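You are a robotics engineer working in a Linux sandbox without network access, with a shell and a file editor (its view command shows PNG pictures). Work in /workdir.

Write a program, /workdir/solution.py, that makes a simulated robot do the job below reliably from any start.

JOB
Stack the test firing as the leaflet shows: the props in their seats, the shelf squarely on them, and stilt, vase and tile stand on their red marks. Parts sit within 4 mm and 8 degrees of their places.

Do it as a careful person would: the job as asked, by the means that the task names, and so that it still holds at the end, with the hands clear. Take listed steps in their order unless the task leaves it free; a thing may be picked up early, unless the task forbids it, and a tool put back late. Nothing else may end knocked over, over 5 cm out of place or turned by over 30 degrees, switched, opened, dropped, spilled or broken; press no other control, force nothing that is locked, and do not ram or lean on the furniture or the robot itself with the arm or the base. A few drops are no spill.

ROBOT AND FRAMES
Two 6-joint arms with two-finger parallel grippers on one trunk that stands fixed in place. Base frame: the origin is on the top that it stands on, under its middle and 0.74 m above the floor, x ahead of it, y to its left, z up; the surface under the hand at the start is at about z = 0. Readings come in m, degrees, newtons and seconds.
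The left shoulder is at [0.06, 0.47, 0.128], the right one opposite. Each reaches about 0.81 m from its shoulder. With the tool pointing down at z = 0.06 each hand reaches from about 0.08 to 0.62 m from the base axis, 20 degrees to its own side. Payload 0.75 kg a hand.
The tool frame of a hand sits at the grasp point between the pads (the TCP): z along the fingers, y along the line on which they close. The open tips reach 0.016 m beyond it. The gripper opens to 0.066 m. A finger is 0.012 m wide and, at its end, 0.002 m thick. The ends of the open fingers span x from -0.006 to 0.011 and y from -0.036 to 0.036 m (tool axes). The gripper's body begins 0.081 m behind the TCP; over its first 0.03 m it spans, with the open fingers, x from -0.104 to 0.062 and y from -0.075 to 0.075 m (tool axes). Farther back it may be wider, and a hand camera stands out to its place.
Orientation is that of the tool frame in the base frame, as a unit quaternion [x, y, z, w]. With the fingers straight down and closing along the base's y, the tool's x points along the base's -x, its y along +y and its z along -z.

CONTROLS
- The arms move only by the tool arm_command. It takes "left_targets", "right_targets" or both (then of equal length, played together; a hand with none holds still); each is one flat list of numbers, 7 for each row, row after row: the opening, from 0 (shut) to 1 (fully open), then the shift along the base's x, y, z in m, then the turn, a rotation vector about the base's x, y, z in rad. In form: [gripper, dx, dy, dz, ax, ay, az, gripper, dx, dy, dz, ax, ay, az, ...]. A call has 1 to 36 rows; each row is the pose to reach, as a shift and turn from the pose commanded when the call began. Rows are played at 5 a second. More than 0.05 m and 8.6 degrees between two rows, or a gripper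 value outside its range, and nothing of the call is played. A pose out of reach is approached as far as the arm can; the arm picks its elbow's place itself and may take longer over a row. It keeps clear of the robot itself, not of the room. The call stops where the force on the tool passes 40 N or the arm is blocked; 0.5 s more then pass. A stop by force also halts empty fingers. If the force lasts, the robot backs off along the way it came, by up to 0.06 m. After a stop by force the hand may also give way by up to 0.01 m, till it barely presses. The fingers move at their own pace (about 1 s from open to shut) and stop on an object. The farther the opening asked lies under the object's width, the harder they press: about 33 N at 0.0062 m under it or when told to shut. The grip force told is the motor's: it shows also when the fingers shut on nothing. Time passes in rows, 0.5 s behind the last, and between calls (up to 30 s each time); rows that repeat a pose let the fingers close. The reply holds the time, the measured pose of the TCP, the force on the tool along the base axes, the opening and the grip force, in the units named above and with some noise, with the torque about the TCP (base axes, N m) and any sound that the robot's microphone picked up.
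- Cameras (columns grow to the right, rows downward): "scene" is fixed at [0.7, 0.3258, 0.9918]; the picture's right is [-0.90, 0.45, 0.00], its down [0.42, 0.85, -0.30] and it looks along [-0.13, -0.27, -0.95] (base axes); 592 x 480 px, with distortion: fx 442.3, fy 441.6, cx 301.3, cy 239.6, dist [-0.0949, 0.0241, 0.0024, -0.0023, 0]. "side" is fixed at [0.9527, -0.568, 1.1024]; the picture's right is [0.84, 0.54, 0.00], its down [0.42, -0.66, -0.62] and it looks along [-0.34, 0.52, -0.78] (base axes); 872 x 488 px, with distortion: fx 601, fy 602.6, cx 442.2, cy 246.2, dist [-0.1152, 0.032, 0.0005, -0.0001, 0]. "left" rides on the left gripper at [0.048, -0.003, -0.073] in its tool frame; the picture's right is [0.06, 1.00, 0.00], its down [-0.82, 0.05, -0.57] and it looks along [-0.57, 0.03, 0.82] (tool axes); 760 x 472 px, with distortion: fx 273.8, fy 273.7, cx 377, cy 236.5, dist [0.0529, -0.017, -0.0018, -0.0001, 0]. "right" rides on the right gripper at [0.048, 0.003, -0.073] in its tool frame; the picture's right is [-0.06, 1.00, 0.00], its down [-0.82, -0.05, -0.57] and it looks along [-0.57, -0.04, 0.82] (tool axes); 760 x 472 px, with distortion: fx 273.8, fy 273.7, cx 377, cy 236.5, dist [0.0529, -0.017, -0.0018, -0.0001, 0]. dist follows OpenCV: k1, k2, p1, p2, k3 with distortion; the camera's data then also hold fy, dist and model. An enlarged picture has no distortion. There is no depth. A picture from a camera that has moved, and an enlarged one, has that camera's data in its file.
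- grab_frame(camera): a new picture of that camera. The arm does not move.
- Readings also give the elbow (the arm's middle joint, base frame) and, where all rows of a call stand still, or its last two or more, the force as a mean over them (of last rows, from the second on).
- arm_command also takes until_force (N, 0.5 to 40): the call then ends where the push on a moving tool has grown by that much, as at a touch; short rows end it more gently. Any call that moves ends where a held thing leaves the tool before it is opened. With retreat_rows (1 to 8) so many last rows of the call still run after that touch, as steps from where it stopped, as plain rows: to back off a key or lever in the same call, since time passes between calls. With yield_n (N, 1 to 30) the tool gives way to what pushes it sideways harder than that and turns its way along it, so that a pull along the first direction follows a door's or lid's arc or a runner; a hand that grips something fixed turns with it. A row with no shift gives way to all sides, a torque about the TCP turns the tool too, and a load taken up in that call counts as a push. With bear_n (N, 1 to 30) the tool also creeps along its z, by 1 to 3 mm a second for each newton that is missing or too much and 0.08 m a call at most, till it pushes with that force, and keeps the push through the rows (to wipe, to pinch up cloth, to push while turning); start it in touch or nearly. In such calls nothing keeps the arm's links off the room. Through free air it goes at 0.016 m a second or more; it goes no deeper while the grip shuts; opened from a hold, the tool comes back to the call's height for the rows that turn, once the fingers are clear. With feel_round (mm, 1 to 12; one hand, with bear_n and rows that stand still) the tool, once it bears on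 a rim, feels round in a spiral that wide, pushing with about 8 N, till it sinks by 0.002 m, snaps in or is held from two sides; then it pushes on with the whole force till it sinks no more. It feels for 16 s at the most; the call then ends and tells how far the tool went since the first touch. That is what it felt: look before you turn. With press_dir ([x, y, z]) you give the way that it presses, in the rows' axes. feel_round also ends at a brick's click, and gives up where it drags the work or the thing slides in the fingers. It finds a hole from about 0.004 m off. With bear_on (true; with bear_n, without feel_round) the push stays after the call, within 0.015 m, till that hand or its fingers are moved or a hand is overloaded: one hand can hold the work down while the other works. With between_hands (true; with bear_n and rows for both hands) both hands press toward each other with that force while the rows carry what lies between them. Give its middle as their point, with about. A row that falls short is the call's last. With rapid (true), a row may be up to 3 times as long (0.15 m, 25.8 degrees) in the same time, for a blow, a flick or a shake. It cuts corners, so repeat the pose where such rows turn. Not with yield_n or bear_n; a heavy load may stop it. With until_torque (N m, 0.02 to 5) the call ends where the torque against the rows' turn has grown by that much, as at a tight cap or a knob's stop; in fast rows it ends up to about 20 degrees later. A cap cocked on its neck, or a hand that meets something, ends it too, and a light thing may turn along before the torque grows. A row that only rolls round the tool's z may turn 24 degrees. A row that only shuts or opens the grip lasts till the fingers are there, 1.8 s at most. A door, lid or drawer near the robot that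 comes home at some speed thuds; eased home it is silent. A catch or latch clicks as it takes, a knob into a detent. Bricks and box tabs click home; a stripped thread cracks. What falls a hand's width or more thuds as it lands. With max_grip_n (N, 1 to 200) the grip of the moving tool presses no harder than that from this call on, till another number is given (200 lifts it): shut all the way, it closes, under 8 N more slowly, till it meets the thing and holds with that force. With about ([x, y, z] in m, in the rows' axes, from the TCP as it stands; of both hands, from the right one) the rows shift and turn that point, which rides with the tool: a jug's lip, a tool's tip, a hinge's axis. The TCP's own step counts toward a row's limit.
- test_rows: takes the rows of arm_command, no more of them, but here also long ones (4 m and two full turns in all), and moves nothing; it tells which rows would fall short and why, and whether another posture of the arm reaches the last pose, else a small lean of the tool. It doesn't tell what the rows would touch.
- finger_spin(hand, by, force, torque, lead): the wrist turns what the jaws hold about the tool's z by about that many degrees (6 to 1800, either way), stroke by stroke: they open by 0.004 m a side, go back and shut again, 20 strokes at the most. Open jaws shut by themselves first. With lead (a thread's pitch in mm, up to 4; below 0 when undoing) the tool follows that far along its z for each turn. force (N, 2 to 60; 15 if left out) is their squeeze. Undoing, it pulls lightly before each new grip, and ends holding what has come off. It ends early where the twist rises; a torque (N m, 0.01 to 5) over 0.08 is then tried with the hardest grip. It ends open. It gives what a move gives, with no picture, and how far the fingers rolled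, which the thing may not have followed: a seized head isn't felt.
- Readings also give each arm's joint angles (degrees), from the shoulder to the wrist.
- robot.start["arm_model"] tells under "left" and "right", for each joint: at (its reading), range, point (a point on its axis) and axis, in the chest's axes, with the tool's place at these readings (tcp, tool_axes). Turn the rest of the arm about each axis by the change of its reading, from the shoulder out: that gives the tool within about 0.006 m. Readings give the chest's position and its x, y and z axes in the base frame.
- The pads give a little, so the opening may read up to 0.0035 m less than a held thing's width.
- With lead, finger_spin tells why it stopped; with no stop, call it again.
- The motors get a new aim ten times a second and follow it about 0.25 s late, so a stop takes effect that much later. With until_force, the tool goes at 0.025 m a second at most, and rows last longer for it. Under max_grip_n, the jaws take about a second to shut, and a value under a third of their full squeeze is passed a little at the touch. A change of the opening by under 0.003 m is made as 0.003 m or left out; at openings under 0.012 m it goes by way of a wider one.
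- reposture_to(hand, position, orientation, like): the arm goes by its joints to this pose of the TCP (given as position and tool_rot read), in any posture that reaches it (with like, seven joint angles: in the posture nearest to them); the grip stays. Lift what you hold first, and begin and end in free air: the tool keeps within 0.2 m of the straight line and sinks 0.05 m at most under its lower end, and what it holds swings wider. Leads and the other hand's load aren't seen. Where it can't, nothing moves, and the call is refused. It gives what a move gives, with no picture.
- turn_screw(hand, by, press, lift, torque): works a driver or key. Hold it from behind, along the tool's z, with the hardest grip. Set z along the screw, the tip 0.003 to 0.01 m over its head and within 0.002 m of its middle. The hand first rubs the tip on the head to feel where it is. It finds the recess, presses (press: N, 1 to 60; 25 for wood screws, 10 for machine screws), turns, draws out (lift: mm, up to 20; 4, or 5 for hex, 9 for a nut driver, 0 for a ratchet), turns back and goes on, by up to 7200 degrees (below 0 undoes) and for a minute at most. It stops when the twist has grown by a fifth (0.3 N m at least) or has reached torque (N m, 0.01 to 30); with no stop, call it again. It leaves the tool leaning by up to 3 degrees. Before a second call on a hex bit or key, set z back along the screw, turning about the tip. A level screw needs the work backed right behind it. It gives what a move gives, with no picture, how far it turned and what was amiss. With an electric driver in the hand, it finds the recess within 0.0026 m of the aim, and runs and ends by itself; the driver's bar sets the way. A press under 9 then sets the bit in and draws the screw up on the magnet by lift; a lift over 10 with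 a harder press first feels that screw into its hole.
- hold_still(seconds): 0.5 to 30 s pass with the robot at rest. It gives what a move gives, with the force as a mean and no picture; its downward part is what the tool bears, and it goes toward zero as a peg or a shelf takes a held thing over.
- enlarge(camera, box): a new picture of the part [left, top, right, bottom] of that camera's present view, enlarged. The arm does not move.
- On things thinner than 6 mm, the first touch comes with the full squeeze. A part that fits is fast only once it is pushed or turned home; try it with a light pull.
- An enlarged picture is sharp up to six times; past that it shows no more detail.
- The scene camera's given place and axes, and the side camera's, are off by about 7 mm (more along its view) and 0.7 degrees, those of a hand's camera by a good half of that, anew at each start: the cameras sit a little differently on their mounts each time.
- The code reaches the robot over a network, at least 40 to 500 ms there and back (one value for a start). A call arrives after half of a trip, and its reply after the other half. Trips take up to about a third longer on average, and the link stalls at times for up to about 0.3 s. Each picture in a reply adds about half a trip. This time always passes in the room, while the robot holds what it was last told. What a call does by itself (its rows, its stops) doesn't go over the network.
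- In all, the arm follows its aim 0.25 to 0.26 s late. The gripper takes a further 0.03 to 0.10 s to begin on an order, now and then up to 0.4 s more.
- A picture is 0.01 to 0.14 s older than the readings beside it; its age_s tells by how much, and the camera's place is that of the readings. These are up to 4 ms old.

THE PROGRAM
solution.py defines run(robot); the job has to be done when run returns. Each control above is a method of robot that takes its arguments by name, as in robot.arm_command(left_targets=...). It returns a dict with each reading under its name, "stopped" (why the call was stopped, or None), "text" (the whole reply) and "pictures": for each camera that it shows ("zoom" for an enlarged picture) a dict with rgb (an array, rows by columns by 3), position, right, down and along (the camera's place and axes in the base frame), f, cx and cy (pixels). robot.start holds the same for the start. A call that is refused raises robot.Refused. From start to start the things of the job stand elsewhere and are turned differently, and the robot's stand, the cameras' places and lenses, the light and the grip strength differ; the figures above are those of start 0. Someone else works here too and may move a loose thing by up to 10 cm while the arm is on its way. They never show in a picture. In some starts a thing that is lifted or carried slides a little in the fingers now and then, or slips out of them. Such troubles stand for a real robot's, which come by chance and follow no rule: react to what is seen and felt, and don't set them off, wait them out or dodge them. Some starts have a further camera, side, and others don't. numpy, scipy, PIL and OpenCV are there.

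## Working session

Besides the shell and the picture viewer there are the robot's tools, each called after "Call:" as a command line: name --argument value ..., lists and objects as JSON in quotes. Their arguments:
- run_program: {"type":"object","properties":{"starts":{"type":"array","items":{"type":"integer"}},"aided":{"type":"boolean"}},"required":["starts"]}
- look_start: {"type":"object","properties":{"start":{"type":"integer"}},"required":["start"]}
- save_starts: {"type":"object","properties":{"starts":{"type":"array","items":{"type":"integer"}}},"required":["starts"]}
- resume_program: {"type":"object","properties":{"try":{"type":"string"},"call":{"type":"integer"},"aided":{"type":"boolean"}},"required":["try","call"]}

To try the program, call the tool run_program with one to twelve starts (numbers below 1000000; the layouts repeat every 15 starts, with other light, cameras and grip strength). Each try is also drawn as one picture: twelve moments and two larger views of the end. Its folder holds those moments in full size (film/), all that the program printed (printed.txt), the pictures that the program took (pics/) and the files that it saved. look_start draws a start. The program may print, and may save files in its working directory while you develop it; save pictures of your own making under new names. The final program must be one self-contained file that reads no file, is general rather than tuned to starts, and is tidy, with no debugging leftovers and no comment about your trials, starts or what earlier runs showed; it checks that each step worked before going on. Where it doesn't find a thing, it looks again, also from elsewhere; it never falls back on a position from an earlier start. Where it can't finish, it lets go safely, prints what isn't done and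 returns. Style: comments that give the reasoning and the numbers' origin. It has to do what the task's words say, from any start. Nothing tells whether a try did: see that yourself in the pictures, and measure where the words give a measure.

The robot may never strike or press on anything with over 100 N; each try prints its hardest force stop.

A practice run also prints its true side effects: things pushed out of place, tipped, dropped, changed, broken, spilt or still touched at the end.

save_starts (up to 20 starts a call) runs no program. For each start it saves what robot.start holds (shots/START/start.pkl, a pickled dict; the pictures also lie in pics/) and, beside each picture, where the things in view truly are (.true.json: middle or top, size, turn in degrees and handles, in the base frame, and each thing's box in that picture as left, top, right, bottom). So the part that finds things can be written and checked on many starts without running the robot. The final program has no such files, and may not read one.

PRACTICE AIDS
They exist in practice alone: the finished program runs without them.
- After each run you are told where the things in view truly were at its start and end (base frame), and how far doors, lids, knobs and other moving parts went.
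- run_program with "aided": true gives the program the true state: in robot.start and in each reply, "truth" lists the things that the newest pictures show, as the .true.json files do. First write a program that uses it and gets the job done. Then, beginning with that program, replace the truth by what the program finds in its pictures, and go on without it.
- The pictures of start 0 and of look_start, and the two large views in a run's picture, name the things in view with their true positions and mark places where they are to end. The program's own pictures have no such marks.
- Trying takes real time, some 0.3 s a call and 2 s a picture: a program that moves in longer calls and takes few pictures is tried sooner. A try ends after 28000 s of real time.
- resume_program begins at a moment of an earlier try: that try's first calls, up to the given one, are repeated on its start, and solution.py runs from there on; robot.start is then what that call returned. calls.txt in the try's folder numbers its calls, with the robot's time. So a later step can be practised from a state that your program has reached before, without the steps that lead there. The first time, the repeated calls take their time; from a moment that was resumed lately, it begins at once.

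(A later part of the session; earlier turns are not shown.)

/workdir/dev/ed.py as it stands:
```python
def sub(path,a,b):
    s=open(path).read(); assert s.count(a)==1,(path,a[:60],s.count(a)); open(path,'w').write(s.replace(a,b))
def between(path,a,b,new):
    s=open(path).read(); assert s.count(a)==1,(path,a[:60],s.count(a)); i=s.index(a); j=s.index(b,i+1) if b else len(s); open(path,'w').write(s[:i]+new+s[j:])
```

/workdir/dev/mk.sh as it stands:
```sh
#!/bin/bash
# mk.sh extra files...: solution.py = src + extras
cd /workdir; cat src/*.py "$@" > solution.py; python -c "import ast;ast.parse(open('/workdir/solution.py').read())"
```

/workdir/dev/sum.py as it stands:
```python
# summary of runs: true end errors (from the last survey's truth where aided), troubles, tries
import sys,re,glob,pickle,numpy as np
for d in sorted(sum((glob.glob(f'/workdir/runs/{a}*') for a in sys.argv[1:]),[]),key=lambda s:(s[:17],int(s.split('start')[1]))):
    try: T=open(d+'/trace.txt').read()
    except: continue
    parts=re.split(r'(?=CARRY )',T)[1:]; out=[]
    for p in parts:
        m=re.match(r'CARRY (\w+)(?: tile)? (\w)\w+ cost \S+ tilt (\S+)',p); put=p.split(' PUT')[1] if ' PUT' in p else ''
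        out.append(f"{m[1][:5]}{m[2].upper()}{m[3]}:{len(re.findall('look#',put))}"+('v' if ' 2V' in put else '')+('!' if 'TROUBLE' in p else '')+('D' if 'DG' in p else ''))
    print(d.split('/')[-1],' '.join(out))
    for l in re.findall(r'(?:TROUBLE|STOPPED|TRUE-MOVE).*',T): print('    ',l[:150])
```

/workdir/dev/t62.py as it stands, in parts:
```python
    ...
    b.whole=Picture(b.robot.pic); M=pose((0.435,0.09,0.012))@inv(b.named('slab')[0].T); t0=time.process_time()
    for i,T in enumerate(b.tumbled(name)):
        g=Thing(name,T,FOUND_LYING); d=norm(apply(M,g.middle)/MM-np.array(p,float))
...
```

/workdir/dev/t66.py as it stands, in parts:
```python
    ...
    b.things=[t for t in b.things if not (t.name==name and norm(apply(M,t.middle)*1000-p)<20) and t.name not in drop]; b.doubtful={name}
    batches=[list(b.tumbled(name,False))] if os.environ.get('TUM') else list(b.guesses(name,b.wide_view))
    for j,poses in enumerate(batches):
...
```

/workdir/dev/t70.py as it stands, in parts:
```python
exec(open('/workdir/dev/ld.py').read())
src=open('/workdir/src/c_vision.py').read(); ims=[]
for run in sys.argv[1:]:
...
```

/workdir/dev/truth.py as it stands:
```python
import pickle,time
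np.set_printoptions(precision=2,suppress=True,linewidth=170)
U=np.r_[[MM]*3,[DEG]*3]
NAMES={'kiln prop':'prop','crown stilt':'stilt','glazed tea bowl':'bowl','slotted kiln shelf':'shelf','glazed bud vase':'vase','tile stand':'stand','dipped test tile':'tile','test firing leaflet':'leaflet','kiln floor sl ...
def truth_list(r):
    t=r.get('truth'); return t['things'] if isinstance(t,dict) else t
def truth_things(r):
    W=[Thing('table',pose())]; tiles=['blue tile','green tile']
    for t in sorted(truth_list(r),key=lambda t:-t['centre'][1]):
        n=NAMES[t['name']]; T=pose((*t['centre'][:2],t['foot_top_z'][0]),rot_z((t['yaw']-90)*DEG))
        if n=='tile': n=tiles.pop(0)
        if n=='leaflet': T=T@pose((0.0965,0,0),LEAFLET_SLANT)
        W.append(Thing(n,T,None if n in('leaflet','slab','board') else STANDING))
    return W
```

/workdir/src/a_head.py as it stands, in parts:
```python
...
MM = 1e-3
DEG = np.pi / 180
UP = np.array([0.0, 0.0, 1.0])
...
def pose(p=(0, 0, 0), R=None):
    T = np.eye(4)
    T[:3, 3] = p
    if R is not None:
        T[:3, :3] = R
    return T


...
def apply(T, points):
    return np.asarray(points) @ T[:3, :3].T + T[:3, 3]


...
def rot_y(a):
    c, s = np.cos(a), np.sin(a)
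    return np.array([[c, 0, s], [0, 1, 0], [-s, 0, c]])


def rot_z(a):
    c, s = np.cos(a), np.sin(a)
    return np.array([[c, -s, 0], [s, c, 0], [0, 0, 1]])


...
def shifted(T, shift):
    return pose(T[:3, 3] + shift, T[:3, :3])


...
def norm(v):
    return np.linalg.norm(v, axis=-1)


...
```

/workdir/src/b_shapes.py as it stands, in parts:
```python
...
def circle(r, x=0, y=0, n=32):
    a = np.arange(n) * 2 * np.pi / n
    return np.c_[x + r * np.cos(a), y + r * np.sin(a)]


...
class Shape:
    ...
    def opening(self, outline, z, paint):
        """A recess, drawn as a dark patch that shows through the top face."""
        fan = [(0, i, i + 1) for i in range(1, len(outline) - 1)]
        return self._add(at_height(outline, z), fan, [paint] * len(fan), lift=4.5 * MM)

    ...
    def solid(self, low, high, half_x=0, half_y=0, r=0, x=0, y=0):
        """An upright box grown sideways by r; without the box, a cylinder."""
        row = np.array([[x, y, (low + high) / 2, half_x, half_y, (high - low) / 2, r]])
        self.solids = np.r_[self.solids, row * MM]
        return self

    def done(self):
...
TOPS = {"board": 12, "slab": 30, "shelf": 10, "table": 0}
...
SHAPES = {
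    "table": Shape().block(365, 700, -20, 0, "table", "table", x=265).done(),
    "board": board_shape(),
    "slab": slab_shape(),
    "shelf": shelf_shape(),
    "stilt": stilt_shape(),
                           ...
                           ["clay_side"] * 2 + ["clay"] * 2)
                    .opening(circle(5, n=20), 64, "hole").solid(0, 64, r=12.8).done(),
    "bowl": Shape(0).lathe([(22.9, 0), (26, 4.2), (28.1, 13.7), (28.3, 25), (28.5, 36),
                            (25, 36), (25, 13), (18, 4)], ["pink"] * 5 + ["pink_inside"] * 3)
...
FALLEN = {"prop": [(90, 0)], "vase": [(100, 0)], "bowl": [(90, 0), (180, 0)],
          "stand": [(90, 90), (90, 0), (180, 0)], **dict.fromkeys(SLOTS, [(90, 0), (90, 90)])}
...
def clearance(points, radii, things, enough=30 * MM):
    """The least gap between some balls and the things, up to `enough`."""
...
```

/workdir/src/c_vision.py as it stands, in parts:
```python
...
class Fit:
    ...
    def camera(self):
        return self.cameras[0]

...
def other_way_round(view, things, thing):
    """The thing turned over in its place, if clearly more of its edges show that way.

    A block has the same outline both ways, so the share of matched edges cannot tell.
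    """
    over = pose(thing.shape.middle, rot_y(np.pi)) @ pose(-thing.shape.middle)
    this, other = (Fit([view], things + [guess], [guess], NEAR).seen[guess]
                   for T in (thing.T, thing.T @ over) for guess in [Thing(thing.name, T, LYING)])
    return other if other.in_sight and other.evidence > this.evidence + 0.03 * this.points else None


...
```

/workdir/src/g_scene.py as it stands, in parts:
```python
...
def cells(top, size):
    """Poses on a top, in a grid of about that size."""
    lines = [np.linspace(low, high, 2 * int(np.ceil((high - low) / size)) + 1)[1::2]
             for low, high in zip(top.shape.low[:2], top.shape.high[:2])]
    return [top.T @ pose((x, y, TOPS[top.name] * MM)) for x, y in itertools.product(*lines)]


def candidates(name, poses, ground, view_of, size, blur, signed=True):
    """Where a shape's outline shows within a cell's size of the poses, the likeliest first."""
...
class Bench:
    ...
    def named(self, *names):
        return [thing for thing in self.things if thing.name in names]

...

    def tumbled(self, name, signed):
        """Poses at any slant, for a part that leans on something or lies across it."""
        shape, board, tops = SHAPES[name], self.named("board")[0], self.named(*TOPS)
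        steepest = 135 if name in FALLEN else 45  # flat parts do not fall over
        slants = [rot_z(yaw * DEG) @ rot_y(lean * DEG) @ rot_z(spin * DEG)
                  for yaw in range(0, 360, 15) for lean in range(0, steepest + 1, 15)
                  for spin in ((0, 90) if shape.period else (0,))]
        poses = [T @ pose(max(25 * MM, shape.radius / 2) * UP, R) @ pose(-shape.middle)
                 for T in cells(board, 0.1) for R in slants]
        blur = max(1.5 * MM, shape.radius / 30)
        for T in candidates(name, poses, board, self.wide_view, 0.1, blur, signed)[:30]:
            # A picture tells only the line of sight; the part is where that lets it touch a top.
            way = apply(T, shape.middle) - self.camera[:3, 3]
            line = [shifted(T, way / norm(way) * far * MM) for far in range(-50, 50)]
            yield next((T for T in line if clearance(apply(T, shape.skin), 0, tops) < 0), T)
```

```bash
cd /workdir; export OMP_NUM_THREADS=1; python - <<'EOF'
import sys; sys.path.insert(0,'dev')
from ed import *
between('src/g_scene.py','    def tumbled(self, name, signed):',None,'''    def tumbled(self, name, signed):
        """Poses at any slant, for a part that leans on something or lies across it."""
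        shape, tops = SHAPES[name], self.named(*TOPS)
        steepest = 135 if name in FALLEN else 45  # flat parts do not fall over
        slants = [rot_z(yaw * DEG) @ rot_y(lean * DEG) @ rot_z(spin * DEG)
                  for yaw in range(0, 360, 15) for lean in range(0, steepest + 1, 15)
                  for spin in ((0, 90) if shape.period else (0,))]
        blur = max(1.5 * MM, shape.radius / 30)
        for top in self.named("board", "shelf"):
            poses = [T @ pose(max(25 * MM, shape.radius / 2) * UP, R) @ pose(-shape.middle)
                     for T in cells(top, 0.1) for R in slants]
            found = candidates(name, poses, top, self.wide_view, 0.1, blur, signed)
            for T in found[:30 if top.name == "board" else 12]:
                # A picture tells only the line of sight; the part is where that meets a top.
                way = apply(T, shape.middle) - self.camera[:3, 3]
                line = [shifted(T, way / norm(way) * far * MM) for far in range(-50, 50)]
                yield next((T for T in line if clearance(apply(T, shape.skin), 0, tops) < 0), T)

''')
sub('src/c_vision.py','''    A block has the same outline both ways, so the share of matched edges cannot tell.
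    """
''','''    A block has the same outline both ways, so the share of matched edges cannot tell.
    """
    if thing.name == "prop":  # its two ends are alike
        return None
''')
sub('src/b_shapes.py','''                    .opening(circle(5, n=20), 64, "hole").solid(0, 64, r=12.8).done(),
''','''                    .opening(circle(5, n=20), 64, "hole").opening(circle(5, n=20)[::-1], 0, "hole")
                    .solid(0, 64, r=12.8).done(),
''')
EOF
tail -5 src/g_scene.py; sed -i 's/b.tumbled(name))/b.tumbled(name,True))/' dev/t62.py; grep -n "look#" runs/045_start3/trace.txt | grep -A3 -B1 "t1[01][0-9][0-9] " | tail -12 | cut -c1-150; grep -n -A6 "SURVEY#13" runs/045_start3/trace.txt | cut -c1-150;  grep -n -A6 "SURVEY#13" runs/045_start5/trace.txt | cut -c1-150
(OUT=v/a.png timeout 550 python dev/t65.py 045_start3:13:vase  045_start3:7:prop > /tmp/o1.txt 2>&1 &  OUT=v/b.png timeout 550 python dev/t65.py "045_start5:13:green tile" 043_start11:6:prop > /tmp/o2.txt 2>&1; wait); cut -c1-200 /tmp/o1.txt /tmp/o2.txt | grep -v live
```

```text
                # A picture tells only the line of sight; the part is where that meets a top.
                way = apply(T, shape.middle) - self.camera[:3, 3]
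                line = [shifted(T, way / norm(way) * far * MM) for far in range(-50, 50)]
                yield next((T for T in line if clearance(apply(T, shape.skin), 0, tops) < 0), T)

292:  look#82 t998 l sh 0.97 2V 344 0.99 corr [ 0.23  0.09  0.55 -0.19 -0.4  -0.48] cpu 2.4 | shelf 277 0.97 e [-0.1  0.5 -0.3] -0.0 tl 0 off [-0.  -0
295:  look#83 t1006 l sh 0.98 corr [-0.24 -0.11 -0.09  0.01  0.    0.02] cpu 0.2 | shelf 305 1.00 e [ 0.   0.3 -0.2] -0.3 tl 0   
302:  look#84 t1029 r sh 0.90 corr [ 0.25 -1.07  0.7  -0.07 -0.18 -0.05] cpu 0.4 | vase 123 0.84 e [ 0.5 -0.4  0.3] -0.0 tl 0   
304:  look#85 t1033 r sh 0.89 corr [-0.01 -0.58  0.09 -0.15  0.01 -0.1 ] cpu 0.3 | vase 126 0.83 e [ 0.5 -0.3  0.2] 0.0 tl 0   
306:  look#86 t1036 r sh 0.86 corr [ 0.02  0.04 -0.16 -0.05 -0.01  0.17] cpu 0.7 | vase 130 0.72 e [ 0.1 -0.5  0.2] 0.0 tl 0   
310:  look#87 t1043 r sh 0.86 corr [-0.4  -0.01 -0.09  0.01 -0.02  0.  ] cpu 0.4 | vase 125 0.78 e [ 0.3 -0.6  0.3] -0.0 tl 0   
320:  look#88 t1139 l sh 0.88 corr [-0.28  0.11 -0.46 -0.1   0.38  0.09] cpu 0.3 | vase 125 0.78 e [-38.  -69.4  89.4] -0.0 tl 120   LOW vase:51:0.39
324:  look#89 t1180 l sh 0.88 corr [-1.44 -1.25  0.67 -0.13  0.24  0.12] cpu 0.3 | vase 125 0.78 e [-38.  -69.4  89.4] -0.0 tl 120   
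326:  look#90 t1192 l sh 0.94 corr [ 0.03 -0.25 -0.49 -0.11  0.05  0.12] cpu 0.2 | vase 125 0.78 e [-38.  -69.4  89.4] -0.0 tl 120   
328:  look#91 t1201 l sh 0.85 corr [-0.06  0.44 -0.37  0.04  0.03 -0.07] cpu 0.3 | vase 125 0.78 e [-38.  -69.4  89.4] -0.0 tl 120   
330:  look#92 t1211 l sh 0.82 corr [ 0.14  0.    0.22  0.05  0.04 -0.03] cpu 0.5 | vase 125 0.78 e [-38.  -69.4  89.4] -0.0 tl 120   
333:  look#93 t1234 r sh 0.91 corr [-0.15  0.98  2.11  0.17 -0.38 -0.04] cpu 0.4 | vase 125 0.78 e [-38.  -69.4  89.4] -0.0 tl 120   
318:SURVEY#13 cpu 98 z25 missing [] new ['vase'] prop[42.2 63. ] prop[-46.9   0. ] shelf[-0.  -0.6] bowl[18.8 -0.5] stilt[18. -1.] prop[ 42.3 -61.3] v
319-  travel left [39.79  1.87 66.86 -1.57 91.71 38.86] miss [ 2.5  -0.5  -3.9   0.68  0.49  0.31] w 41.8 F [-4.6  5.4 -5.5]
320-  look#88 t1139 l sh 0.88 corr [-0.28  0.11 -0.46 -0.1   0.38  0.09] cpu 0.3 | vase 125 0.78 e [-38.  -69.4  89.4] -0.0 tl 120   LOW vase:51:0.39
321-  travel left [-17.74 -18.34 107.16   0.    91.18 -17.74] miss [-0.4  -0.8   2.7   0.11 -0.92 -0.11] w 41.8 F [4.5 1.6 1.7]
322-STATE missing ['vase'] doubtful {'vase'} |  | TRUE prop [0.478, 0.028, 0.07] y-41.0 t180; vase [0.436, 0.16, 0.132] y-65.0 t120;
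323-  travel left [ 22.39 -28.53 120.75  -1.5   68.11  21.2 ] miss [ 0.64  0.24  1.03 -0.07 -0.07  0.11] w 41.8 F [ 3.2 -1.1  2.9]
324-  look#89 t1180 l sh 0.88 corr [-1.44 -1.25  0.67 -0.13  0.24  0.12] cpu 0.3 | vase 125 0.78 e [-38.  -69.4  89.4] -0.0 tl 120   
359:SURVEY#13 cpu 155 z20 missing ['green tile'] new [] prop[41.6 61.5] shelf[ 0.7 -0.3] bowl[17.7 -1.3] stilt[18.2 -0.7] prop[ 41.6 -61.4] prop[-46.6
360-STATE missing ['green tile'] doubtful {'green tile'} |  | TRUE tile [0.427, 0.061, 0.121] y93.0 t63;
361-  travel left [ 21.61 -28.18 120.06  -0.58  68.63  18.46] miss [ 0.39  0.9   0.62 -0.01 -0.25  0.25] w 25.0 F [ 4.  -0.9  2.7]
362-  look#101 t1164 l sh 0.88 corr [ 0.09  0.63  3.23 -0.07 -0.28 -0.12] cpu 0.5 | green tile 33 0.82 e [ 46.7  48.2 105.2] -2.5 tl 63   
363-  travel left [15.8  -2.66 97.45 -0.73 66.   12.79] miss [ 0.28  0.09 -2.33  0.29  0.35 -0.14] w 25.0 F [-5.2  1.9 -1.3]
364-  look#102 t1186 l sh 0.88 corr [ 0.05  0.07 -0.27 -0.04 -0.08  0.04] cpu 0.2 | green tile 33 0.82 e [ 46.7  48.2 105.2] -2.5 tl 63   
365-  travel left [34.91 13.03 77.23 -0.99 70.49 31.87] miss [ 0.31 -0.16 -1.28  0.31  0.27  0.21] w 25.0 F [-4.8  5.6 -3.3]
045_start3:13:vase -> 0 0.00 [436.01 160.31 132.89] lean 120 z [ 0.12  0.85 -0.51] x [-0.13 -0.49 -0.86] cpu 57
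045_start3:7:prop -> 0 0.00 [ 503.86 -102.55   24.15] lean 91 z [-0.15 -0.99 -0.01] x [ 0.01  0.01 -1.  ] cpu 6
043_start11:6:prop -> 0 0.00 [371.21  19.7   53.92] lean 91 z [-0.89 -0.47 -0.02] x [ 0.02  0.01 -1.  ] cpu 6
```

```bash
cd /workdir; export OMP_NUM_THREADS=1; sed -i "s/batches=\[list(b.tumbled(name,False))\]/batches=[list(b.tumbled(name,s)) for s in (True,False)]/" dev/t66.py; TUM=1 timeout 550 python dev/t66.py "045_start5:13:green tile:427:61:121" | cut -c1-200 & (V=1 OUT=v/b.png timeout 500 python dev/t65.py "045_start5:13:green tile" | tail -12 | cut -c1-200); wait
```

```text
045_start5:13:green tile:427:61:121 listed [('prop', [477.0, 152.0, 70.0], 0), ('shelf', [436.0, 90.0, 107.0], 0), ('bowl', [453.0, 89.0, 74.0], 0), ('blue tile', [370.0, -60.0, 42.0], 0), ('stilt', [
 batch 0 / 2 rank 30 d 7 lean 90 -> 48 0.54 [426.31  63.22 114.92] lean 90 yaw -153 un 0.11 col True sight True
 batch 0 / 2 rank 31 d 2 lean 75 -> 48 0.60 [427.06  64.04 121.53] lean 75 yaw -155 un 0.18 col True sight True
 batch 0 / 2 rank 32 d 20 lean 30 -> 35 0.46 [423.46  55.07 140.11] lean 27 yaw 116 un 0.00 col True sight True
 batch 0 / 2 rank 34 d 15 lean 15 -> 30 0.40 [424.42  55.32 133.1 ] lean 14 yaw 117 un 0.00 col True sight False
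 batch 0 / 2 rank 35 d 7 lean 60 -> 48 0.67 [427.92  65.3  127.02] lean 60 yaw -157 un 0.24 col True sight True
 batch 0 / 2 rank 36 d 12 lean 45 -> 48 0.71 [428.66  66.21 131.18] lean 46 yaw -157 un 0.20 col True sight True
 batch 0 / 2 rank 40 d 17 lean 15 -> 17 0.65 [417.97  70.99 133.01] lean 15 yaw 117 un 0.17 col False sight False
 batch 0 / 2 rank 41 d 1 lean 75 -> 49 0.59 [427.28  63.34 121.25] lean 75 yaw -158 un 0.18 col True sight True
 batch 1 / 2 rank 36 d 19 lean 15 -> 20 0.60 [418.35  71.43 134.83] lean 15 yaw 117 un 0.19 col False sight True
 batch 1 / 2 rank 37 d 24 lean 30 -> 23 0.48 [420.64  72.05 139.68] lean 31 yaw 120 un 0.12 col False sight True
 batch 1 / 2 rank 39 d 14 lean 15 -> 31 0.61 [422.84  56.68 133.28] lean 16 yaw 114 un 0.00 col True sight True
cpu 109
045_start5:13:green tile live []
```

```bash
cd /workdir; cp -r src bak/src_046; dev/mk.sh dev/truth.py dev/trace.py; awk 'length>100' src/*.py
```

```text
(no output)
```

Call:
run_program --starts '[99,100,101,102,103,104,105,106,107,108,109,110]'

```text
start 99: the program ran to its end; ended at 880 s after 455 calls; force stops 0; side effects: none; picture: runs/046_start99/film.png
truly, at the start (base frame, m): kiln prop middle [0.54, -0.205, 0.044], turned 90.0 degrees; kiln prop middle [0.528, -0.143, 0.044], turned 90.0 degrees; kiln prop middle [0.54, -0.081, 0.044], turned 90.0 degrees; crown stilt middle [0.54, 0.25, 0.019], turned 90.0 degrees; glazed tea bowl middle [0.54, 0.345, 0.03], turned 90.0 degrees; slotted kiln shelf middle [0.4, 0.325, 0.047], turned 90.0 degrees; glazed bud vase middle [0.385, -0.2, 0.047], turned 90.0 degrees; tile stand middle [0.457, -0.11, 0.021], turned 90.0 degrees; dipped test tile middle [0.37, -0.06, 0.042], turned 90.0 degrees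; dipped test tile middle [0.37, -0.12, 0.042], turned 90.0 degrees; test firing leaflet middle [0.178, 0.063, 0.133], turned 86.0 degrees; kiln floor slab middle [0.435, 0.09, 0.027], turned 90.0 degrees; kiln ware board middle [0.455, 0.09, 0.021], turned 90.0 degrees
truly, at the end (base frame, m): kiln prop middle [0.388, 0.091, 0.07], turned 131.0 degrees; kiln prop middle [0.477, 0.029, 0.07], turned 121.0 degrees; kiln prop middle [0.477, 0.152, 0.07], turned 86.0 degrees; crown stilt middle [0.453, 0.09, 0.049], turned 89.0 degrees; glazed tea bowl middle [0.453, 0.09, 0.074], turned -131.0 degrees; slotted kiln shelf middle [0.436, 0.09, 0.107], turned 90.0 degrees; glazed bud vase middle [0.399, 0.09, 0.147], turned 119.0 degrees; tile stand middle [0.474, 0.091, 0.121], turned 91.0 degrees; dipped test tile middle [0.475, 0.073, 0.142], turned 91.0 degrees; dipped test tile middle [0.474, 0.109, 0.142], turned 91.0 degrees
Looking again, since the left arm stopped: stopped in row 8 (left hand): the held thing left the tool; the commanded pose is now the measured one.
Looking again, since the prop is not where it was.
looks 110 real 932 cpu 172

start 100: the program ran to its end; ended at 847 s after 405 calls; force stops 0; side effects: none; picture: runs/046_start100/film.png
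truly, at the start (base frame, m): kiln prop middle [0.54, -0.305, 0.044], turned 90.0 degrees; kiln prop middle [0.528, -0.243, 0.044], turned 90.0 degrees; kiln prop middle [0.54, -0.181, 0.044], turned 90.0 degrees; crown stilt middle [0.54, 0.15, 0.019], turned 90.0 degrees; glazed tea bowl middle [0.54, 0.245, 0.03], turned 90.0 degrees; slotted kiln shelf middle [0.4, 0.225, 0.047], turned 90.0 degrees; glazed bud vase middle [0.385, -0.3, 0.047], turned 90.0 degrees; tile stand middle [0.457, -0.21, 0.021], turned 90.0 degrees; dipped test tile middle [0.37, -0.16, 0.042], turned 90.0 degrees; dipped test tile middle [0.37, -0.22, 0.042], turned 90.0 degrees; test firing leaflet middle [0.186, 0.094, 0.133], turned 92.0 degrees; kiln floor slab middle [0.435, -0.01, 0.027], turned 90.0 degrees; kiln ware board middle [0.455, -0.01, 0.021], turned 90.0 degrees
truly, at the end (base frame, m): kiln prop middle [0.478, -0.072, 0.07], turned 110.0 degrees; kiln prop middle [0.389, -0.01, 0.07], turned 120.0 degrees; kiln prop middle [0.478, 0.052, 0.07], turned 111.0 degrees; crown stilt middle [0.453, -0.01, 0.049], turned 91.0 degrees; glazed tea bowl middle [0.452, -0.009, 0.074], turned 18.0 degrees; slotted kiln shelf middle [0.436, -0.01, 0.107], turned 90.0 degrees; glazed bud vase middle [0.398, -0.01, 0.147], turned -69.0 degrees; tile stand middle [0.475, -0.01, 0.121], turned 90.0 degrees; dipped test tile middle [0.475, -0.028, 0.142], turned 91.0 degrees; dipped test tile middle [0.474, 0.008, 0.142], turned 91.0 degrees
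looks 103 real 801 cpu 115

start 101: the program ran to its end; ended at 862 s after 379 calls; force stops 0; side effects: none; picture: runs/046_start101/film.png
truly, at the start (base frame, m): kiln prop middle [0.54, -0.205, 0.044], turned 90.0 degrees; kiln prop middle [0.528, -0.143, 0.044], turned 90.0 degrees; kiln prop middle [0.54, -0.081, 0.044], turned 90.0 degrees; crown stilt middle [0.54, 0.25, 0.019], turned 90.0 degrees; glazed tea bowl middle [0.54, 0.345, 0.03], turned 90.0 degrees; slotted kiln shelf middle [0.4, 0.325, 0.047], turned 90.0 degrees; glazed bud vase middle [0.385, -0.2, 0.047], turned 90.0 degrees; tile stand middle [0.457, -0.11, 0.021], turned 90.0 degrees; dipped test tile middle [0.37, -0.06, 0.042], turned 90.0 degrees; dipped test tile middle [0.37, -0.12, 0.042], turned 90.0 degrees; test firing leaflet middle [0.18, 0.077, 0.133], turned 93.0 degrees; kiln floor slab middle [0.435, 0.09, 0.027], turned 90.0 degrees; kiln ware board middle [0.455, 0.09, 0.021], turned 90.0 degrees
truly, at the end (base frame, m): kiln prop middle [0.388, 0.09, 0.07], turned 150.0 degrees; kiln prop middle [0.478, 0.028, 0.07], turned 153.0 degrees; kiln prop middle [0.477, 0.152, 0.07], turned 79.0 degrees; crown stilt middle [0.453, 0.09, 0.049], turned -30.0 degrees; glazed tea bowl middle [0.453, 0.089, 0.074], turned -60.0 degrees; slotted kiln shelf middle [0.435, 0.089, 0.107], turned 90.0 degrees; glazed bud vase middle [0.396, 0.09, 0.147], turned -36.0 degrees; tile stand middle [0.475, 0.089, 0.121], turned 90.0 degrees; dipped test tile middle [0.474, 0.071, 0.142], turned 90.0 degrees; dipped test tile middle [0.475, 0.107, 0.142], turned 90.0 degrees
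looks 94 real 811 cpu 113

start 102: the program ran to its end; ended at 763 s after 415 calls; force stops 0; side effects: none; picture: runs/046_start102/film.png
truly, at the start (base frame, m): kiln prop middle [0.54, -0.205, 0.044], turned 90.0 degrees; kiln prop middle [0.528, -0.143, 0.044], turned 90.0 degrees; kiln prop middle [0.54, -0.081, 0.044], turned 90.0 degrees; crown stilt middle [0.54, 0.25, 0.019], turned 90.0 degrees; glazed tea bowl middle [0.54, 0.345, 0.03], turned 90.0 degrees; slotted kiln shelf middle [0.4, 0.325, 0.047], turned 90.0 degrees; glazed bud vase middle [0.385, -0.2, 0.047], turned 90.0 degrees; tile stand middle [0.457, -0.11, 0.021], turned 90.0 degrees; dipped test tile middle [0.37, -0.06, 0.042], turned 90.0 degrees; dipped test tile middle [0.37, -0.12, 0.042], turned 90.0 degrees; test firing leaflet middle [0.176, 0.074, 0.133], turned 86.0 degrees; kiln floor slab middle [0.435, 0.09, 0.027], turned 90.0 degrees; kiln ware board middle [0.455, 0.09, 0.021], turned 90.0 degrees
truly, at the end (base frame, m): kiln prop middle [0.478, 0.028, 0.07], turned 139.0 degrees; kiln prop middle [0.389, 0.091, 0.07], turned 121.0 degrees; kiln prop middle [0.478, 0.152, 0.07], turned 147.0 degrees; crown stilt middle [0.455, 0.09, 0.049], turned -150.0 degrees; glazed tea bowl middle [0.453, 0.09, 0.074], turned 71.0 degrees; slotted kiln shelf middle [0.436, 0.09, 0.107], turned 90.0 degrees; glazed bud vase middle [0.399, 0.09, 0.147], turned 1.0 degrees; tile stand middle [0.477, 0.091, 0.121], turned 90.0 degrees; dipped test tile middle [0.477, 0.073, 0.142], turned 89.0 degrees; dipped test tile middle [0.477, 0.11, 0.142], turned 90.0 degrees
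looks 103 real 820 cpu 126

start 103: the program ran to its end; ended at 900 s after 422 calls; force stops 0; side effects: none; picture: runs/046_start103/film.png
truly, at the start (base frame, m): kiln prop middle [0.54, -0.205, 0.044], turned 90.0 degrees; kiln prop middle [0.528, -0.143, 0.044], turned 90.0 degrees; kiln prop middle [0.54, -0.081, 0.044], turned 90.0 degrees; crown stilt middle [0.54, 0.25, 0.019], turned 90.0 degrees; glazed tea bowl middle [0.54, 0.345, 0.03], turned 90.0 degrees; slotted kiln shelf middle [0.4, 0.325, 0.047], turned 90.0 degrees; glazed bud vase middle [0.385, -0.2, 0.047], turned 90.0 degrees; tile stand middle [0.457, -0.11, 0.021], turned 90.0 degrees; dipped test tile middle [0.37, -0.06, 0.042], turned 90.0 degrees; dipped test tile middle [0.37, -0.12, 0.042], turned 90.0 degrees; test firing leaflet middle [0.172, 0.124, 0.133], turned 94.0 degrees; kiln floor slab middle [0.435, 0.09, 0.027], turned 90.0 degrees; kiln ware board middle [0.455, 0.09, 0.021], turned 90.0 degrees
truly, at the end (base frame, m): kiln prop middle [0.389, 0.09, 0.07], turned 92.0 degrees; kiln prop middle [0.478, 0.029, 0.07], turned 83.0 degrees; kiln prop middle [0.478, 0.152, 0.07], turned 159.0 degrees; crown stilt middle [0.454, 0.089, 0.049], turned -31.0 degrees; glazed tea bowl middle [0.454, 0.089, 0.074], turned 140.0 degrees; slotted kiln shelf middle [0.436, 0.088, 0.107], turned 90.0 degrees; glazed bud vase middle [0.398, 0.089, 0.147], turned 90.0 degrees; tile stand middle [0.475, 0.089, 0.121], turned 91.0 degrees; dipped test tile middle [0.476, 0.071, 0.142], turned 91.0 degrees; dipped test tile middle [0.476, 0.108, 0.142], turned 91.0 degrees
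Looking again, since the green tile is not where it was.
looks 106 real 844 cpu 117

start 104: the program ran to its end; ended at 959 s after 464 calls; force stops 0; side effects: none; picture: runs/046_start104/film.png
truly, at the start (base frame, m): kiln prop middle [0.54, -0.205, 0.044], turned 90.0 degrees; kiln prop middle [0.528, -0.143, 0.044], turned 90.0 degrees; kiln prop middle [0.54, -0.081, 0.044], turned 90.0 degrees; crown stilt middle [0.54, 0.25, 0.019], turned 90.0 degrees; glazed tea bowl middle [0.54, 0.345, 0.03], turned 90.0 degrees; slotted kiln shelf middle [0.4, 0.325, 0.047], turned 90.0 degrees; glazed bud vase middle [0.385, -0.2, 0.047], turned 90.0 degrees; tile stand middle [0.457, -0.11, 0.021], turned 90.0 degrees; dipped test tile middle [0.37, -0.06, 0.042], turned 90.0 degrees; dipped test tile middle [0.37, -0.12, 0.042], turned 90.0 degrees; test firing leaflet middle [0.193, 0.155, 0.133], turned 88.0 degrees; kiln floor slab middle [0.435, 0.09, 0.027], turned 90.0 degrees; kiln ware board middle [0.455, 0.09, 0.021], turned 90.0 degrees
truly, at the end (base frame, m): kiln prop middle [0.477, 0.029, 0.07], turned 170.0 degrees; kiln prop middle [0.389, 0.09, 0.07], turned 177.0 degrees; kiln prop middle [0.477, 0.152, 0.07], turned 116.0 degrees; crown stilt middle [0.454, 0.089, 0.049], turned -30.0 degrees; glazed tea bowl middle [0.455, 0.089, 0.074], turned 27.0 degrees; slotted kiln shelf middle [0.436, 0.091, 0.107], turned 90.0 degrees; glazed bud vase middle [0.399, 0.091, 0.147], turned -9.0 degrees; tile stand middle [0.475, 0.091, 0.121], turned 90.0 degrees; dipped test tile middle [0.476, 0.073, 0.142], turned 90.0 degrees; dipped test tile middle [0.476, 0.108, 0.142], turned 90.0 degrees; test firing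 leaflet middle [0.193, 0.155, 0.133], turned 88.0 degrees
looks 113 real 1033 cpu 196

start 105: the program ran to its end; ended at 822 s after 431 calls; force stops 0; side effects: none; picture: runs/046_start105/film.png
truly, at the start (base frame, m): kiln prop middle [0.54, -0.205, 0.044], turned 90.0 degrees; kiln prop middle [0.528, -0.143, 0.044], turned 90.0 degrees; kiln prop middle [0.54, -0.081, 0.044], turned 90.0 degrees; crown stilt middle [0.54, 0.25, 0.019], turned 90.0 degrees; glazed tea bowl middle [0.54, 0.345, 0.03], turned 90.0 degrees; slotted kiln shelf middle [0.4, 0.325, 0.047], turned 90.0 degrees; glazed bud vase middle [0.385, -0.2, 0.047], turned 90.0 degrees; tile stand middle [0.457, -0.11, 0.021], turned 90.0 degrees; dipped test tile middle [0.37, -0.06, 0.042], turned 90.0 degrees; dipped test tile middle [0.37, -0.12, 0.042], turned 90.0 degrees; test firing leaflet middle [0.181, 0.025, 0.133], turned 89.0 degrees; kiln floor slab middle [0.435, 0.09, 0.027], turned 90.0 degrees; kiln ware board middle [0.455, 0.09, 0.021], turned 90.0 degrees
truly, at the end (base frame, m): kiln prop middle [0.477, 0.029, 0.07], turned 126.0 degrees; kiln prop middle [0.389, 0.091, 0.07], turned 134.0 degrees; kiln prop middle [0.477, 0.152, 0.07], turned 40.0 degrees; crown stilt middle [0.454, 0.09, 0.049], turned -149.0 degrees; glazed tea bowl middle [0.454, 0.09, 0.074], turned 68.0 degrees; slotted kiln shelf middle [0.436, 0.09, 0.107], turned 90.0 degrees; glazed bud vase middle [0.399, 0.089, 0.147], turned 114.0 degrees; tile stand middle [0.475, 0.091, 0.121], turned 91.0 degrees; dipped test tile middle [0.476, 0.073, 0.142], turned 91.0 degrees; dipped test tile middle [0.475, 0.109, 0.142], turned 92.0 degrees
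looks 108 real 874 cpu 137

start 106: the program ran to its end; ended at 887 s after 484 calls; force stops 0; side effects: none; picture: runs/046_start106/film.png
truly, at the start (base frame, m): kiln prop middle [0.54, -0.205, 0.044], turned 90.0 degrees; kiln prop middle [0.528, -0.143, 0.044], turned 90.0 degrees; kiln prop middle [0.54, -0.081, 0.044], turned 90.0 degrees; crown stilt middle [0.54, 0.25, 0.019], turned 90.0 degrees; glazed tea bowl middle [0.54, 0.345, 0.03], turned 90.0 degrees; slotted kiln shelf middle [0.4, 0.325, 0.047], turned 90.0 degrees; glazed bud vase middle [0.385, -0.2, 0.047], turned 90.0 degrees; tile stand middle [0.457, -0.11, 0.021], turned 90.0 degrees; dipped test tile middle [0.37, -0.06, 0.042], turned 90.0 degrees; dipped test tile middle [0.37, -0.12, 0.042], turned 90.0 degrees; test firing leaflet middle [0.19, 0.134, 0.133], turned 88.0 degrees; kiln floor slab middle [0.435, 0.09, 0.027], turned 90.0 degrees; kiln ware board middle [0.455, 0.09, 0.021], turned 90.0 degrees
truly, at the end (base frame, m): kiln prop middle [0.388, 0.09, 0.07], turned 150.0 degrees; kiln prop middle [0.477, 0.028, 0.07], turned 152.0 degrees; kiln prop middle [0.477, 0.152, 0.07], turned -170.0 degrees; crown stilt middle [0.453, 0.09, 0.049], turned -32.0 degrees; glazed tea bowl middle [0.454, 0.09, 0.074], turned 140.0 degrees; slotted kiln shelf middle [0.435, 0.09, 0.107], turned 90.0 degrees; glazed bud vase middle [0.397, 0.091, 0.147], turned 144.0 degrees; tile stand middle [0.476, 0.091, 0.121], turned 88.0 degrees; dipped test tile middle [0.476, 0.073, 0.142], turned 88.0 degrees; dipped test tile middle [0.477, 0.109, 0.142], turned 87.0 degrees
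Looking again, since the left arm stopped: stopped in row 6 (left hand): the held thing left the tool; the commanded pose is now the measured one.
looks 118 real 907 cpu 142

start 107: the program ran to its end; ended at 776 s after 406 calls; force stops 0; side effects: none; picture: runs/046_start107/film.png
truly, at the start (base frame, m): kiln prop middle [0.54, -0.205, 0.044], turned 90.0 degrees; kiln prop middle [0.528, -0.143, 0.044], turned 90.0 degrees; kiln prop middle [0.54, -0.081, 0.044], turned 90.0 degrees; crown stilt middle [0.54, 0.25, 0.019], turned 90.0 degrees; glazed tea bowl middle [0.54, 0.345, 0.03], turned 90.0 degrees; slotted kiln shelf middle [0.4, 0.325, 0.047], turned 90.0 degrees; glazed bud vase middle [0.385, -0.2, 0.047], turned 90.0 degrees; tile stand middle [0.457, -0.11, 0.021], turned 90.0 degrees; dipped test tile middle [0.37, -0.06, 0.042], turned 90.0 degrees; dipped test tile middle [0.37, -0.12, 0.042], turned 90.0 degrees; test firing leaflet middle [0.167, 0.078, 0.133], turned 93.0 degrees; kiln floor slab middle [0.435, 0.09, 0.027], turned 90.0 degrees; kiln ware board middle [0.455, 0.09, 0.021], turned 90.0 degrees
truly, at the end (base frame, m): kiln prop middle [0.388, 0.09, 0.07], turned -170.0 degrees; kiln prop middle [0.477, 0.028, 0.07], turned 178.0 degrees; kiln prop middle [0.478, 0.152, 0.07], turned -70.0 degrees; crown stilt middle [0.454, 0.09, 0.049], turned -150.0 degrees; glazed tea bowl middle [0.455, 0.09, 0.074], turned 21.0 degrees; slotted kiln shelf middle [0.436, 0.089, 0.107], turned 90.0 degrees; glazed bud vase middle [0.398, 0.089, 0.147], turned -9.0 degrees; tile stand middle [0.475, 0.088, 0.121], turned 90.0 degrees; dipped test tile middle [0.475, 0.07, 0.142], turned 91.0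 degrees; dipped test tile middle [0.475, 0.106, 0.142], turned 90.0 degrees
looks 101 real 748 cpu 92

start 108: the program ran to its end; ended at 752 s after 418 calls; force stops 0; side effects: none; picture: runs/046_start108/film.png
truly, at the start (base frame, m): kiln prop middle [0.54, -0.205, 0.044], turned 90.0 degrees; kiln prop middle [0.528, -0.143, 0.044], turned 90.0 degrees; kiln prop middle [0.54, -0.081, 0.044], turned 90.0 degrees; crown stilt middle [0.54, 0.25, 0.019], turned 90.0 degrees; glazed tea bowl middle [0.54, 0.345, 0.03], turned 90.0 degrees; slotted kiln shelf middle [0.4, 0.325, 0.047], turned 90.0 degrees; glazed bud vase middle [0.385, -0.2, 0.047], turned 90.0 degrees; tile stand middle [0.457, -0.11, 0.021], turned 90.0 degrees; dipped test tile middle [0.37, -0.06, 0.042], turned 90.0 degrees; dipped test tile middle [0.37, -0.12, 0.042], turned 90.0 degrees; test firing leaflet middle [0.167, 0.009, 0.133], turned 89.0 degrees; kiln floor slab middle [0.435, 0.09, 0.027], turned 90.0 degrees; kiln ware board middle [0.455, 0.09, 0.021], turned 90.0 degrees
truly, at the end (base frame, m): kiln prop middle [0.389, 0.091, 0.07], turned 119.0 degrees; kiln prop middle [0.477, 0.028, 0.07], turned 110.0 degrees; kiln prop middle [0.477, 0.152, 0.07], turned 150.0 degrees; crown stilt middle [0.454, 0.09, 0.049], turned -31.0 degrees; glazed tea bowl middle [0.454, 0.09, 0.074], turned -50.0 degrees; slotted kiln shelf middle [0.436, 0.09, 0.107], turned 90.0 degrees; glazed bud vase middle [0.4, 0.09, 0.147], turned 49.0 degrees; tile stand middle [0.476, 0.092, 0.121], turned 90.0 degrees; dipped test tile middle [0.476, 0.074, 0.142], turned 90.0 degrees; dipped test tile middle [0.475, 0.11, 0.142], turned 91.0 degrees
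looks 104 real 791 cpu 103

start 109: the program ran to its end; ended at 745 s after 415 calls; force stops 0; side effects: none; picture: runs/046_start109/film.png
truly, at the start (base frame, m): kiln prop middle [0.54, -0.205, 0.044], turned 90.0 degrees; kiln prop middle [0.528, -0.143, 0.044], turned 90.0 degrees; kiln prop middle [0.54, -0.081, 0.044], turned 90.0 degrees; crown stilt middle [0.54, 0.25, 0.019], turned 90.0 degrees; glazed tea bowl middle [0.54, 0.345, 0.03], turned 90.0 degrees; slotted kiln shelf middle [0.4, 0.325, 0.047], turned 90.0 degrees; glazed bud vase middle [0.385, -0.2, 0.047], turned 90.0 degrees; tile stand middle [0.457, -0.11, 0.021], turned 90.0 degrees; dipped test tile middle [0.37, -0.06, 0.042], turned 90.0 degrees; dipped test tile middle [0.37, -0.12, 0.042], turned 90.0 degrees; test firing leaflet middle [0.181, 0.018, 0.133], turned 94.0 degrees; kiln floor slab middle [0.435, 0.09, 0.027], turned 90.0 degrees; kiln ware board middle [0.455, 0.09, 0.021], turned 90.0 degrees
truly, at the end (base frame, m): kiln prop middle [0.389, 0.09, 0.07], turned 45.0 degrees; kiln prop middle [0.477, 0.028, 0.07], turned 32.0 degrees; kiln prop middle [0.477, 0.152, 0.07], turned -49.0 degrees; crown stilt middle [0.453, 0.09, 0.049], turned -29.0 degrees; glazed tea bowl middle [0.453, 0.09, 0.074], turned 21.0 degrees; slotted kiln shelf middle [0.435, 0.088, 0.107], turned 90.0 degrees; glazed bud vase middle [0.399, 0.088, 0.147], turned 30.0 degrees; tile stand middle [0.476, 0.09, 0.121], turned 90.0 degrees; dipped test tile middle [0.476, 0.072, 0.142], turned 90.0 degrees; dipped test tile middle [0.476, 0.108, 0.142], turned 90.0 degrees
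looks 106 real 795 cpu 114

start 110: the program ran to its end; ended at 922 s after 420 calls; force stops 0; side effects: none; picture: runs/046_start110/film.png
truly, at the start (base frame, m): kiln prop middle [0.54, -0.205, 0.044], turned 90.0 degrees; kiln prop middle [0.528, -0.143, 0.044], turned 90.0 degrees; kiln prop middle [0.54, -0.081, 0.044], turned 90.0 degrees; crown stilt middle [0.54, 0.25, 0.019], turned 90.0 degrees; glazed tea bowl middle [0.54, 0.345, 0.03], turned 90.0 degrees; slotted kiln shelf middle [0.4, 0.325, 0.047], turned 90.0 degrees; glazed bud vase middle [0.385, -0.2, 0.047], turned 90.0 degrees; tile stand middle [0.457, -0.11, 0.021], turned 90.0 degrees; dipped test tile middle [0.37, -0.06, 0.042], turned 90.0 degrees; dipped test tile middle [0.37, -0.12, 0.042], turned 90.0 degrees; test firing leaflet middle [0.168, 0.058, 0.133], turned 87.0 degrees; kiln floor slab middle [0.435, 0.09, 0.027], turned 90.0 degrees; kiln ware board middle [0.455, 0.09, 0.021], turned 90.0 degrees
truly, at the end (base frame, m): kiln prop middle [0.388, 0.09, 0.07], turned 131.0 degrees; kiln prop middle [0.478, 0.029, 0.07], turned 122.0 degrees; kiln prop middle [0.478, 0.152, 0.07], turned 90.0 degrees; crown stilt middle [0.454, 0.089, 0.049], turned -150.0 degrees; glazed tea bowl middle [0.455, 0.089, 0.074], turned -91.0 degrees; slotted kiln shelf middle [0.436, 0.091, 0.107], turned 90.0 degrees; glazed bud vase middle [0.399, 0.092, 0.147], turned 120.0 degrees; tile stand middle [0.475, 0.09, 0.121], turned 89.0 degrees; dipped test tile middle [0.475, 0.072, 0.142], turned 89.0 degrees; dipped test tile middle [0.475, 0.108, 0.142], turned 89.0 degrees
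looks 105 real 894 cpu 157
```

```bash
cd /workdir; diff -rq src bak/src_046; ls runs | tail -3; python dev/sum.py 046; for s in 99 106; do echo == $s; grep -E "TROUBLE|CARRY|SURVEY" runs/046_start$s/trace.txt | cut -c1-170 | grep -B2 -A5 TROUBLE; done
```

```text
046_start109
046_start110
046_start99
046_start99 stiltL0:0! stiltL0:4vD bowlL0:4v propL50:0! propR20:4 propL10:5v propR30:5v propR30:5v shelfL0:4v vaseR40:7v standR50:4v greenL30:6v blueR60:8v
     STOPPED time: 96.9
     TROUBLE the left arm stopped: stopped in row 8 (left hand): the held thing left the tool; the commanded pose is now the measured one
     TROUBLE the prop is not where it was
046_start100 stiltL20:6v bowlL-20:6vD propR-10:4v propL20:5 propR-10:5v propR-10:5v shelfL30:4v vaseR-20:6v standR-30:6v greenR40:5vD blueR-30:5v
046_start101 stiltL0:4 bowlL-10:4v propR20:4v propL-10:5 propR30:5v propR30:5vD shelfL0:4v vaseR40:4v standR50:4v greenL30:5v blueR60:5v
046_start102 stiltL0:4v bowlL10:6v propR20:4 propL10:6 propR30:5vD propR30:6vD shelfL10:4v vaseR40:5v standR50:4v greenL30:5v blueR60:9v
046_start103 stiltL0:6 bowlL-10:4v propR20:5v propL10:5v propR30:6v propR30:6v shelfL0:4v vaseR40:4v standR50:4v greenL40:0! greenR70:7v blueR60:5v
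     TROUBLE the green tile is not where it was
046_start104 stiltL-10:4v bowlL20:4v propR20:6 propL20:5 propR30:5D propR30:5 shelfL-10:4v vaseR40:4v standR50:7v greenR70:8v greenL-20:6 blueR60:6v
046_start105 stiltL0:4v bowlL-10:6v propR20:4v propL10:5 propR30:7vD propR30:5v shelfL10:4v vaseR40:11D standR50:6v greenL30:5v blueR60:6v
046_start106 stiltL-10:4v bowlL-10:4v propR20:6v propL-10:3! propL10:5v propR30:5v propR30:5v shelfL10:4v vaseR40:6v standR50:8vD greenR70:12v blueR60:7v
     STOPPED time: 293.9
     TROUBLE the left arm stopped: stopped in row 6 (left hand): the held thing left the tool; the commanded pose is now the measured one
046_start107 stiltL0:5v bowlL-10:4 propR20:5v propL-10:5v propR30:5v propR30:5vD shelfL10:4v vaseR40:6v standR50:4v greenL30:8 blueR60:5v
046_start108 stiltL0:4v bowlL-10:6v propR20:4 propL-10:5v propR30:5v propR30:5v shelfL10:4v vaseR40:6v standR50:7v greenL30:5v blueR60:8
046_start109 stiltL0:4v bowlL-10:4 propR20:6v propL0:5 propR30:5v propR30:7D shelfL10:5vD vaseR40:5v standR50:4v greenL30:10D blueR50:6v
046_start110 stiltL0:7v bowlL-10:6v propR20:4 propL-10:5v propR30:8v propR30:5vD shelfL10:5v vaseR40:5v standR50:5v greenL30:5v blueR60:5v
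== 99
SURVEY#0 cpu 10 z8 missing [] new  
CARRY stilt left cost 2.3 tilt 0 w 42 call 31 t 74
TROUBLE the left arm stopped: stopped in row 8 (left hand): the held thing left the tool; the commanded pose is now the measured one
SURVEY#1 cpu 1 z8 missing [] new ['stilt'] 
CARRY stilt left cost 2.3 tilt 0 w 42 call 58 t 124
SURVEY#2 cpu 1 z5 missing [] new [] stilt[18.   0.1]
CARRY bowl left cost 0.0 tilt 0 w 57 call 91 t 207
SURVEY#3 cpu 1 z4 missing [] new [] bowl[17.9  0.1] stilt[18.   0.1]
CARRY prop left cost 1.3 tilt 50 w 25 call 123 t 264
TROUBLE the prop is not where it was
SURVEY#4 cpu 1 z4 missing [] new [] bowl[17.9  0.1] stilt[18.   0.1]
CARRY prop right cost 0.3 tilt 20 w 25 call 144 t 314
SURVEY#5 cpu 1 z4 missing [] new [] prop[-56.2 -77.4] bowl[18.   0.2] stilt[18.   0.1]
CARRY prop left cost 0.1 tilt 10 w 25 call 176 t 376
SURVEY#6 cpu 1 z4 missing [] new [] prop[42.2 61.5] bowl[18.   0.2] stilt[18.   0.1]
== 106
SURVEY#3 cpu 1 z4 missing [] new [] prop[-57.  -77.5] bowl[18.7  0. ] stilt[17.7  0.1]
CARRY prop left cost 0.1 tilt -10 w 25 call 136 t 267
TROUBLE the left arm stopped: stopped in row 6 (left hand): the held thing left the tool; the commanded pose is now the measured one
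SURVEY#4 cpu 2 z7 missing [] new ['prop'] bowl[18.7  0. ] stilt[17.7  0.1] prop[-62.  -76.2]
CARRY prop left cost 0.1 tilt 10 w 25 call 172 t 360
SURVEY#5 cpu 1 z4 missing [] new [] bowl[18.6 -0. ] stilt[17.7  0.1] prop[42.3 61.8]
CARRY prop right cost 0.4 tilt 30 w 25 call 207 t 423
SURVEY#6 cpu 1 z4 missing [] new [] bowl[18.6  0. ] stilt[17.7  0.1] prop[-47.    0.1] prop[42.3 61.8]
```

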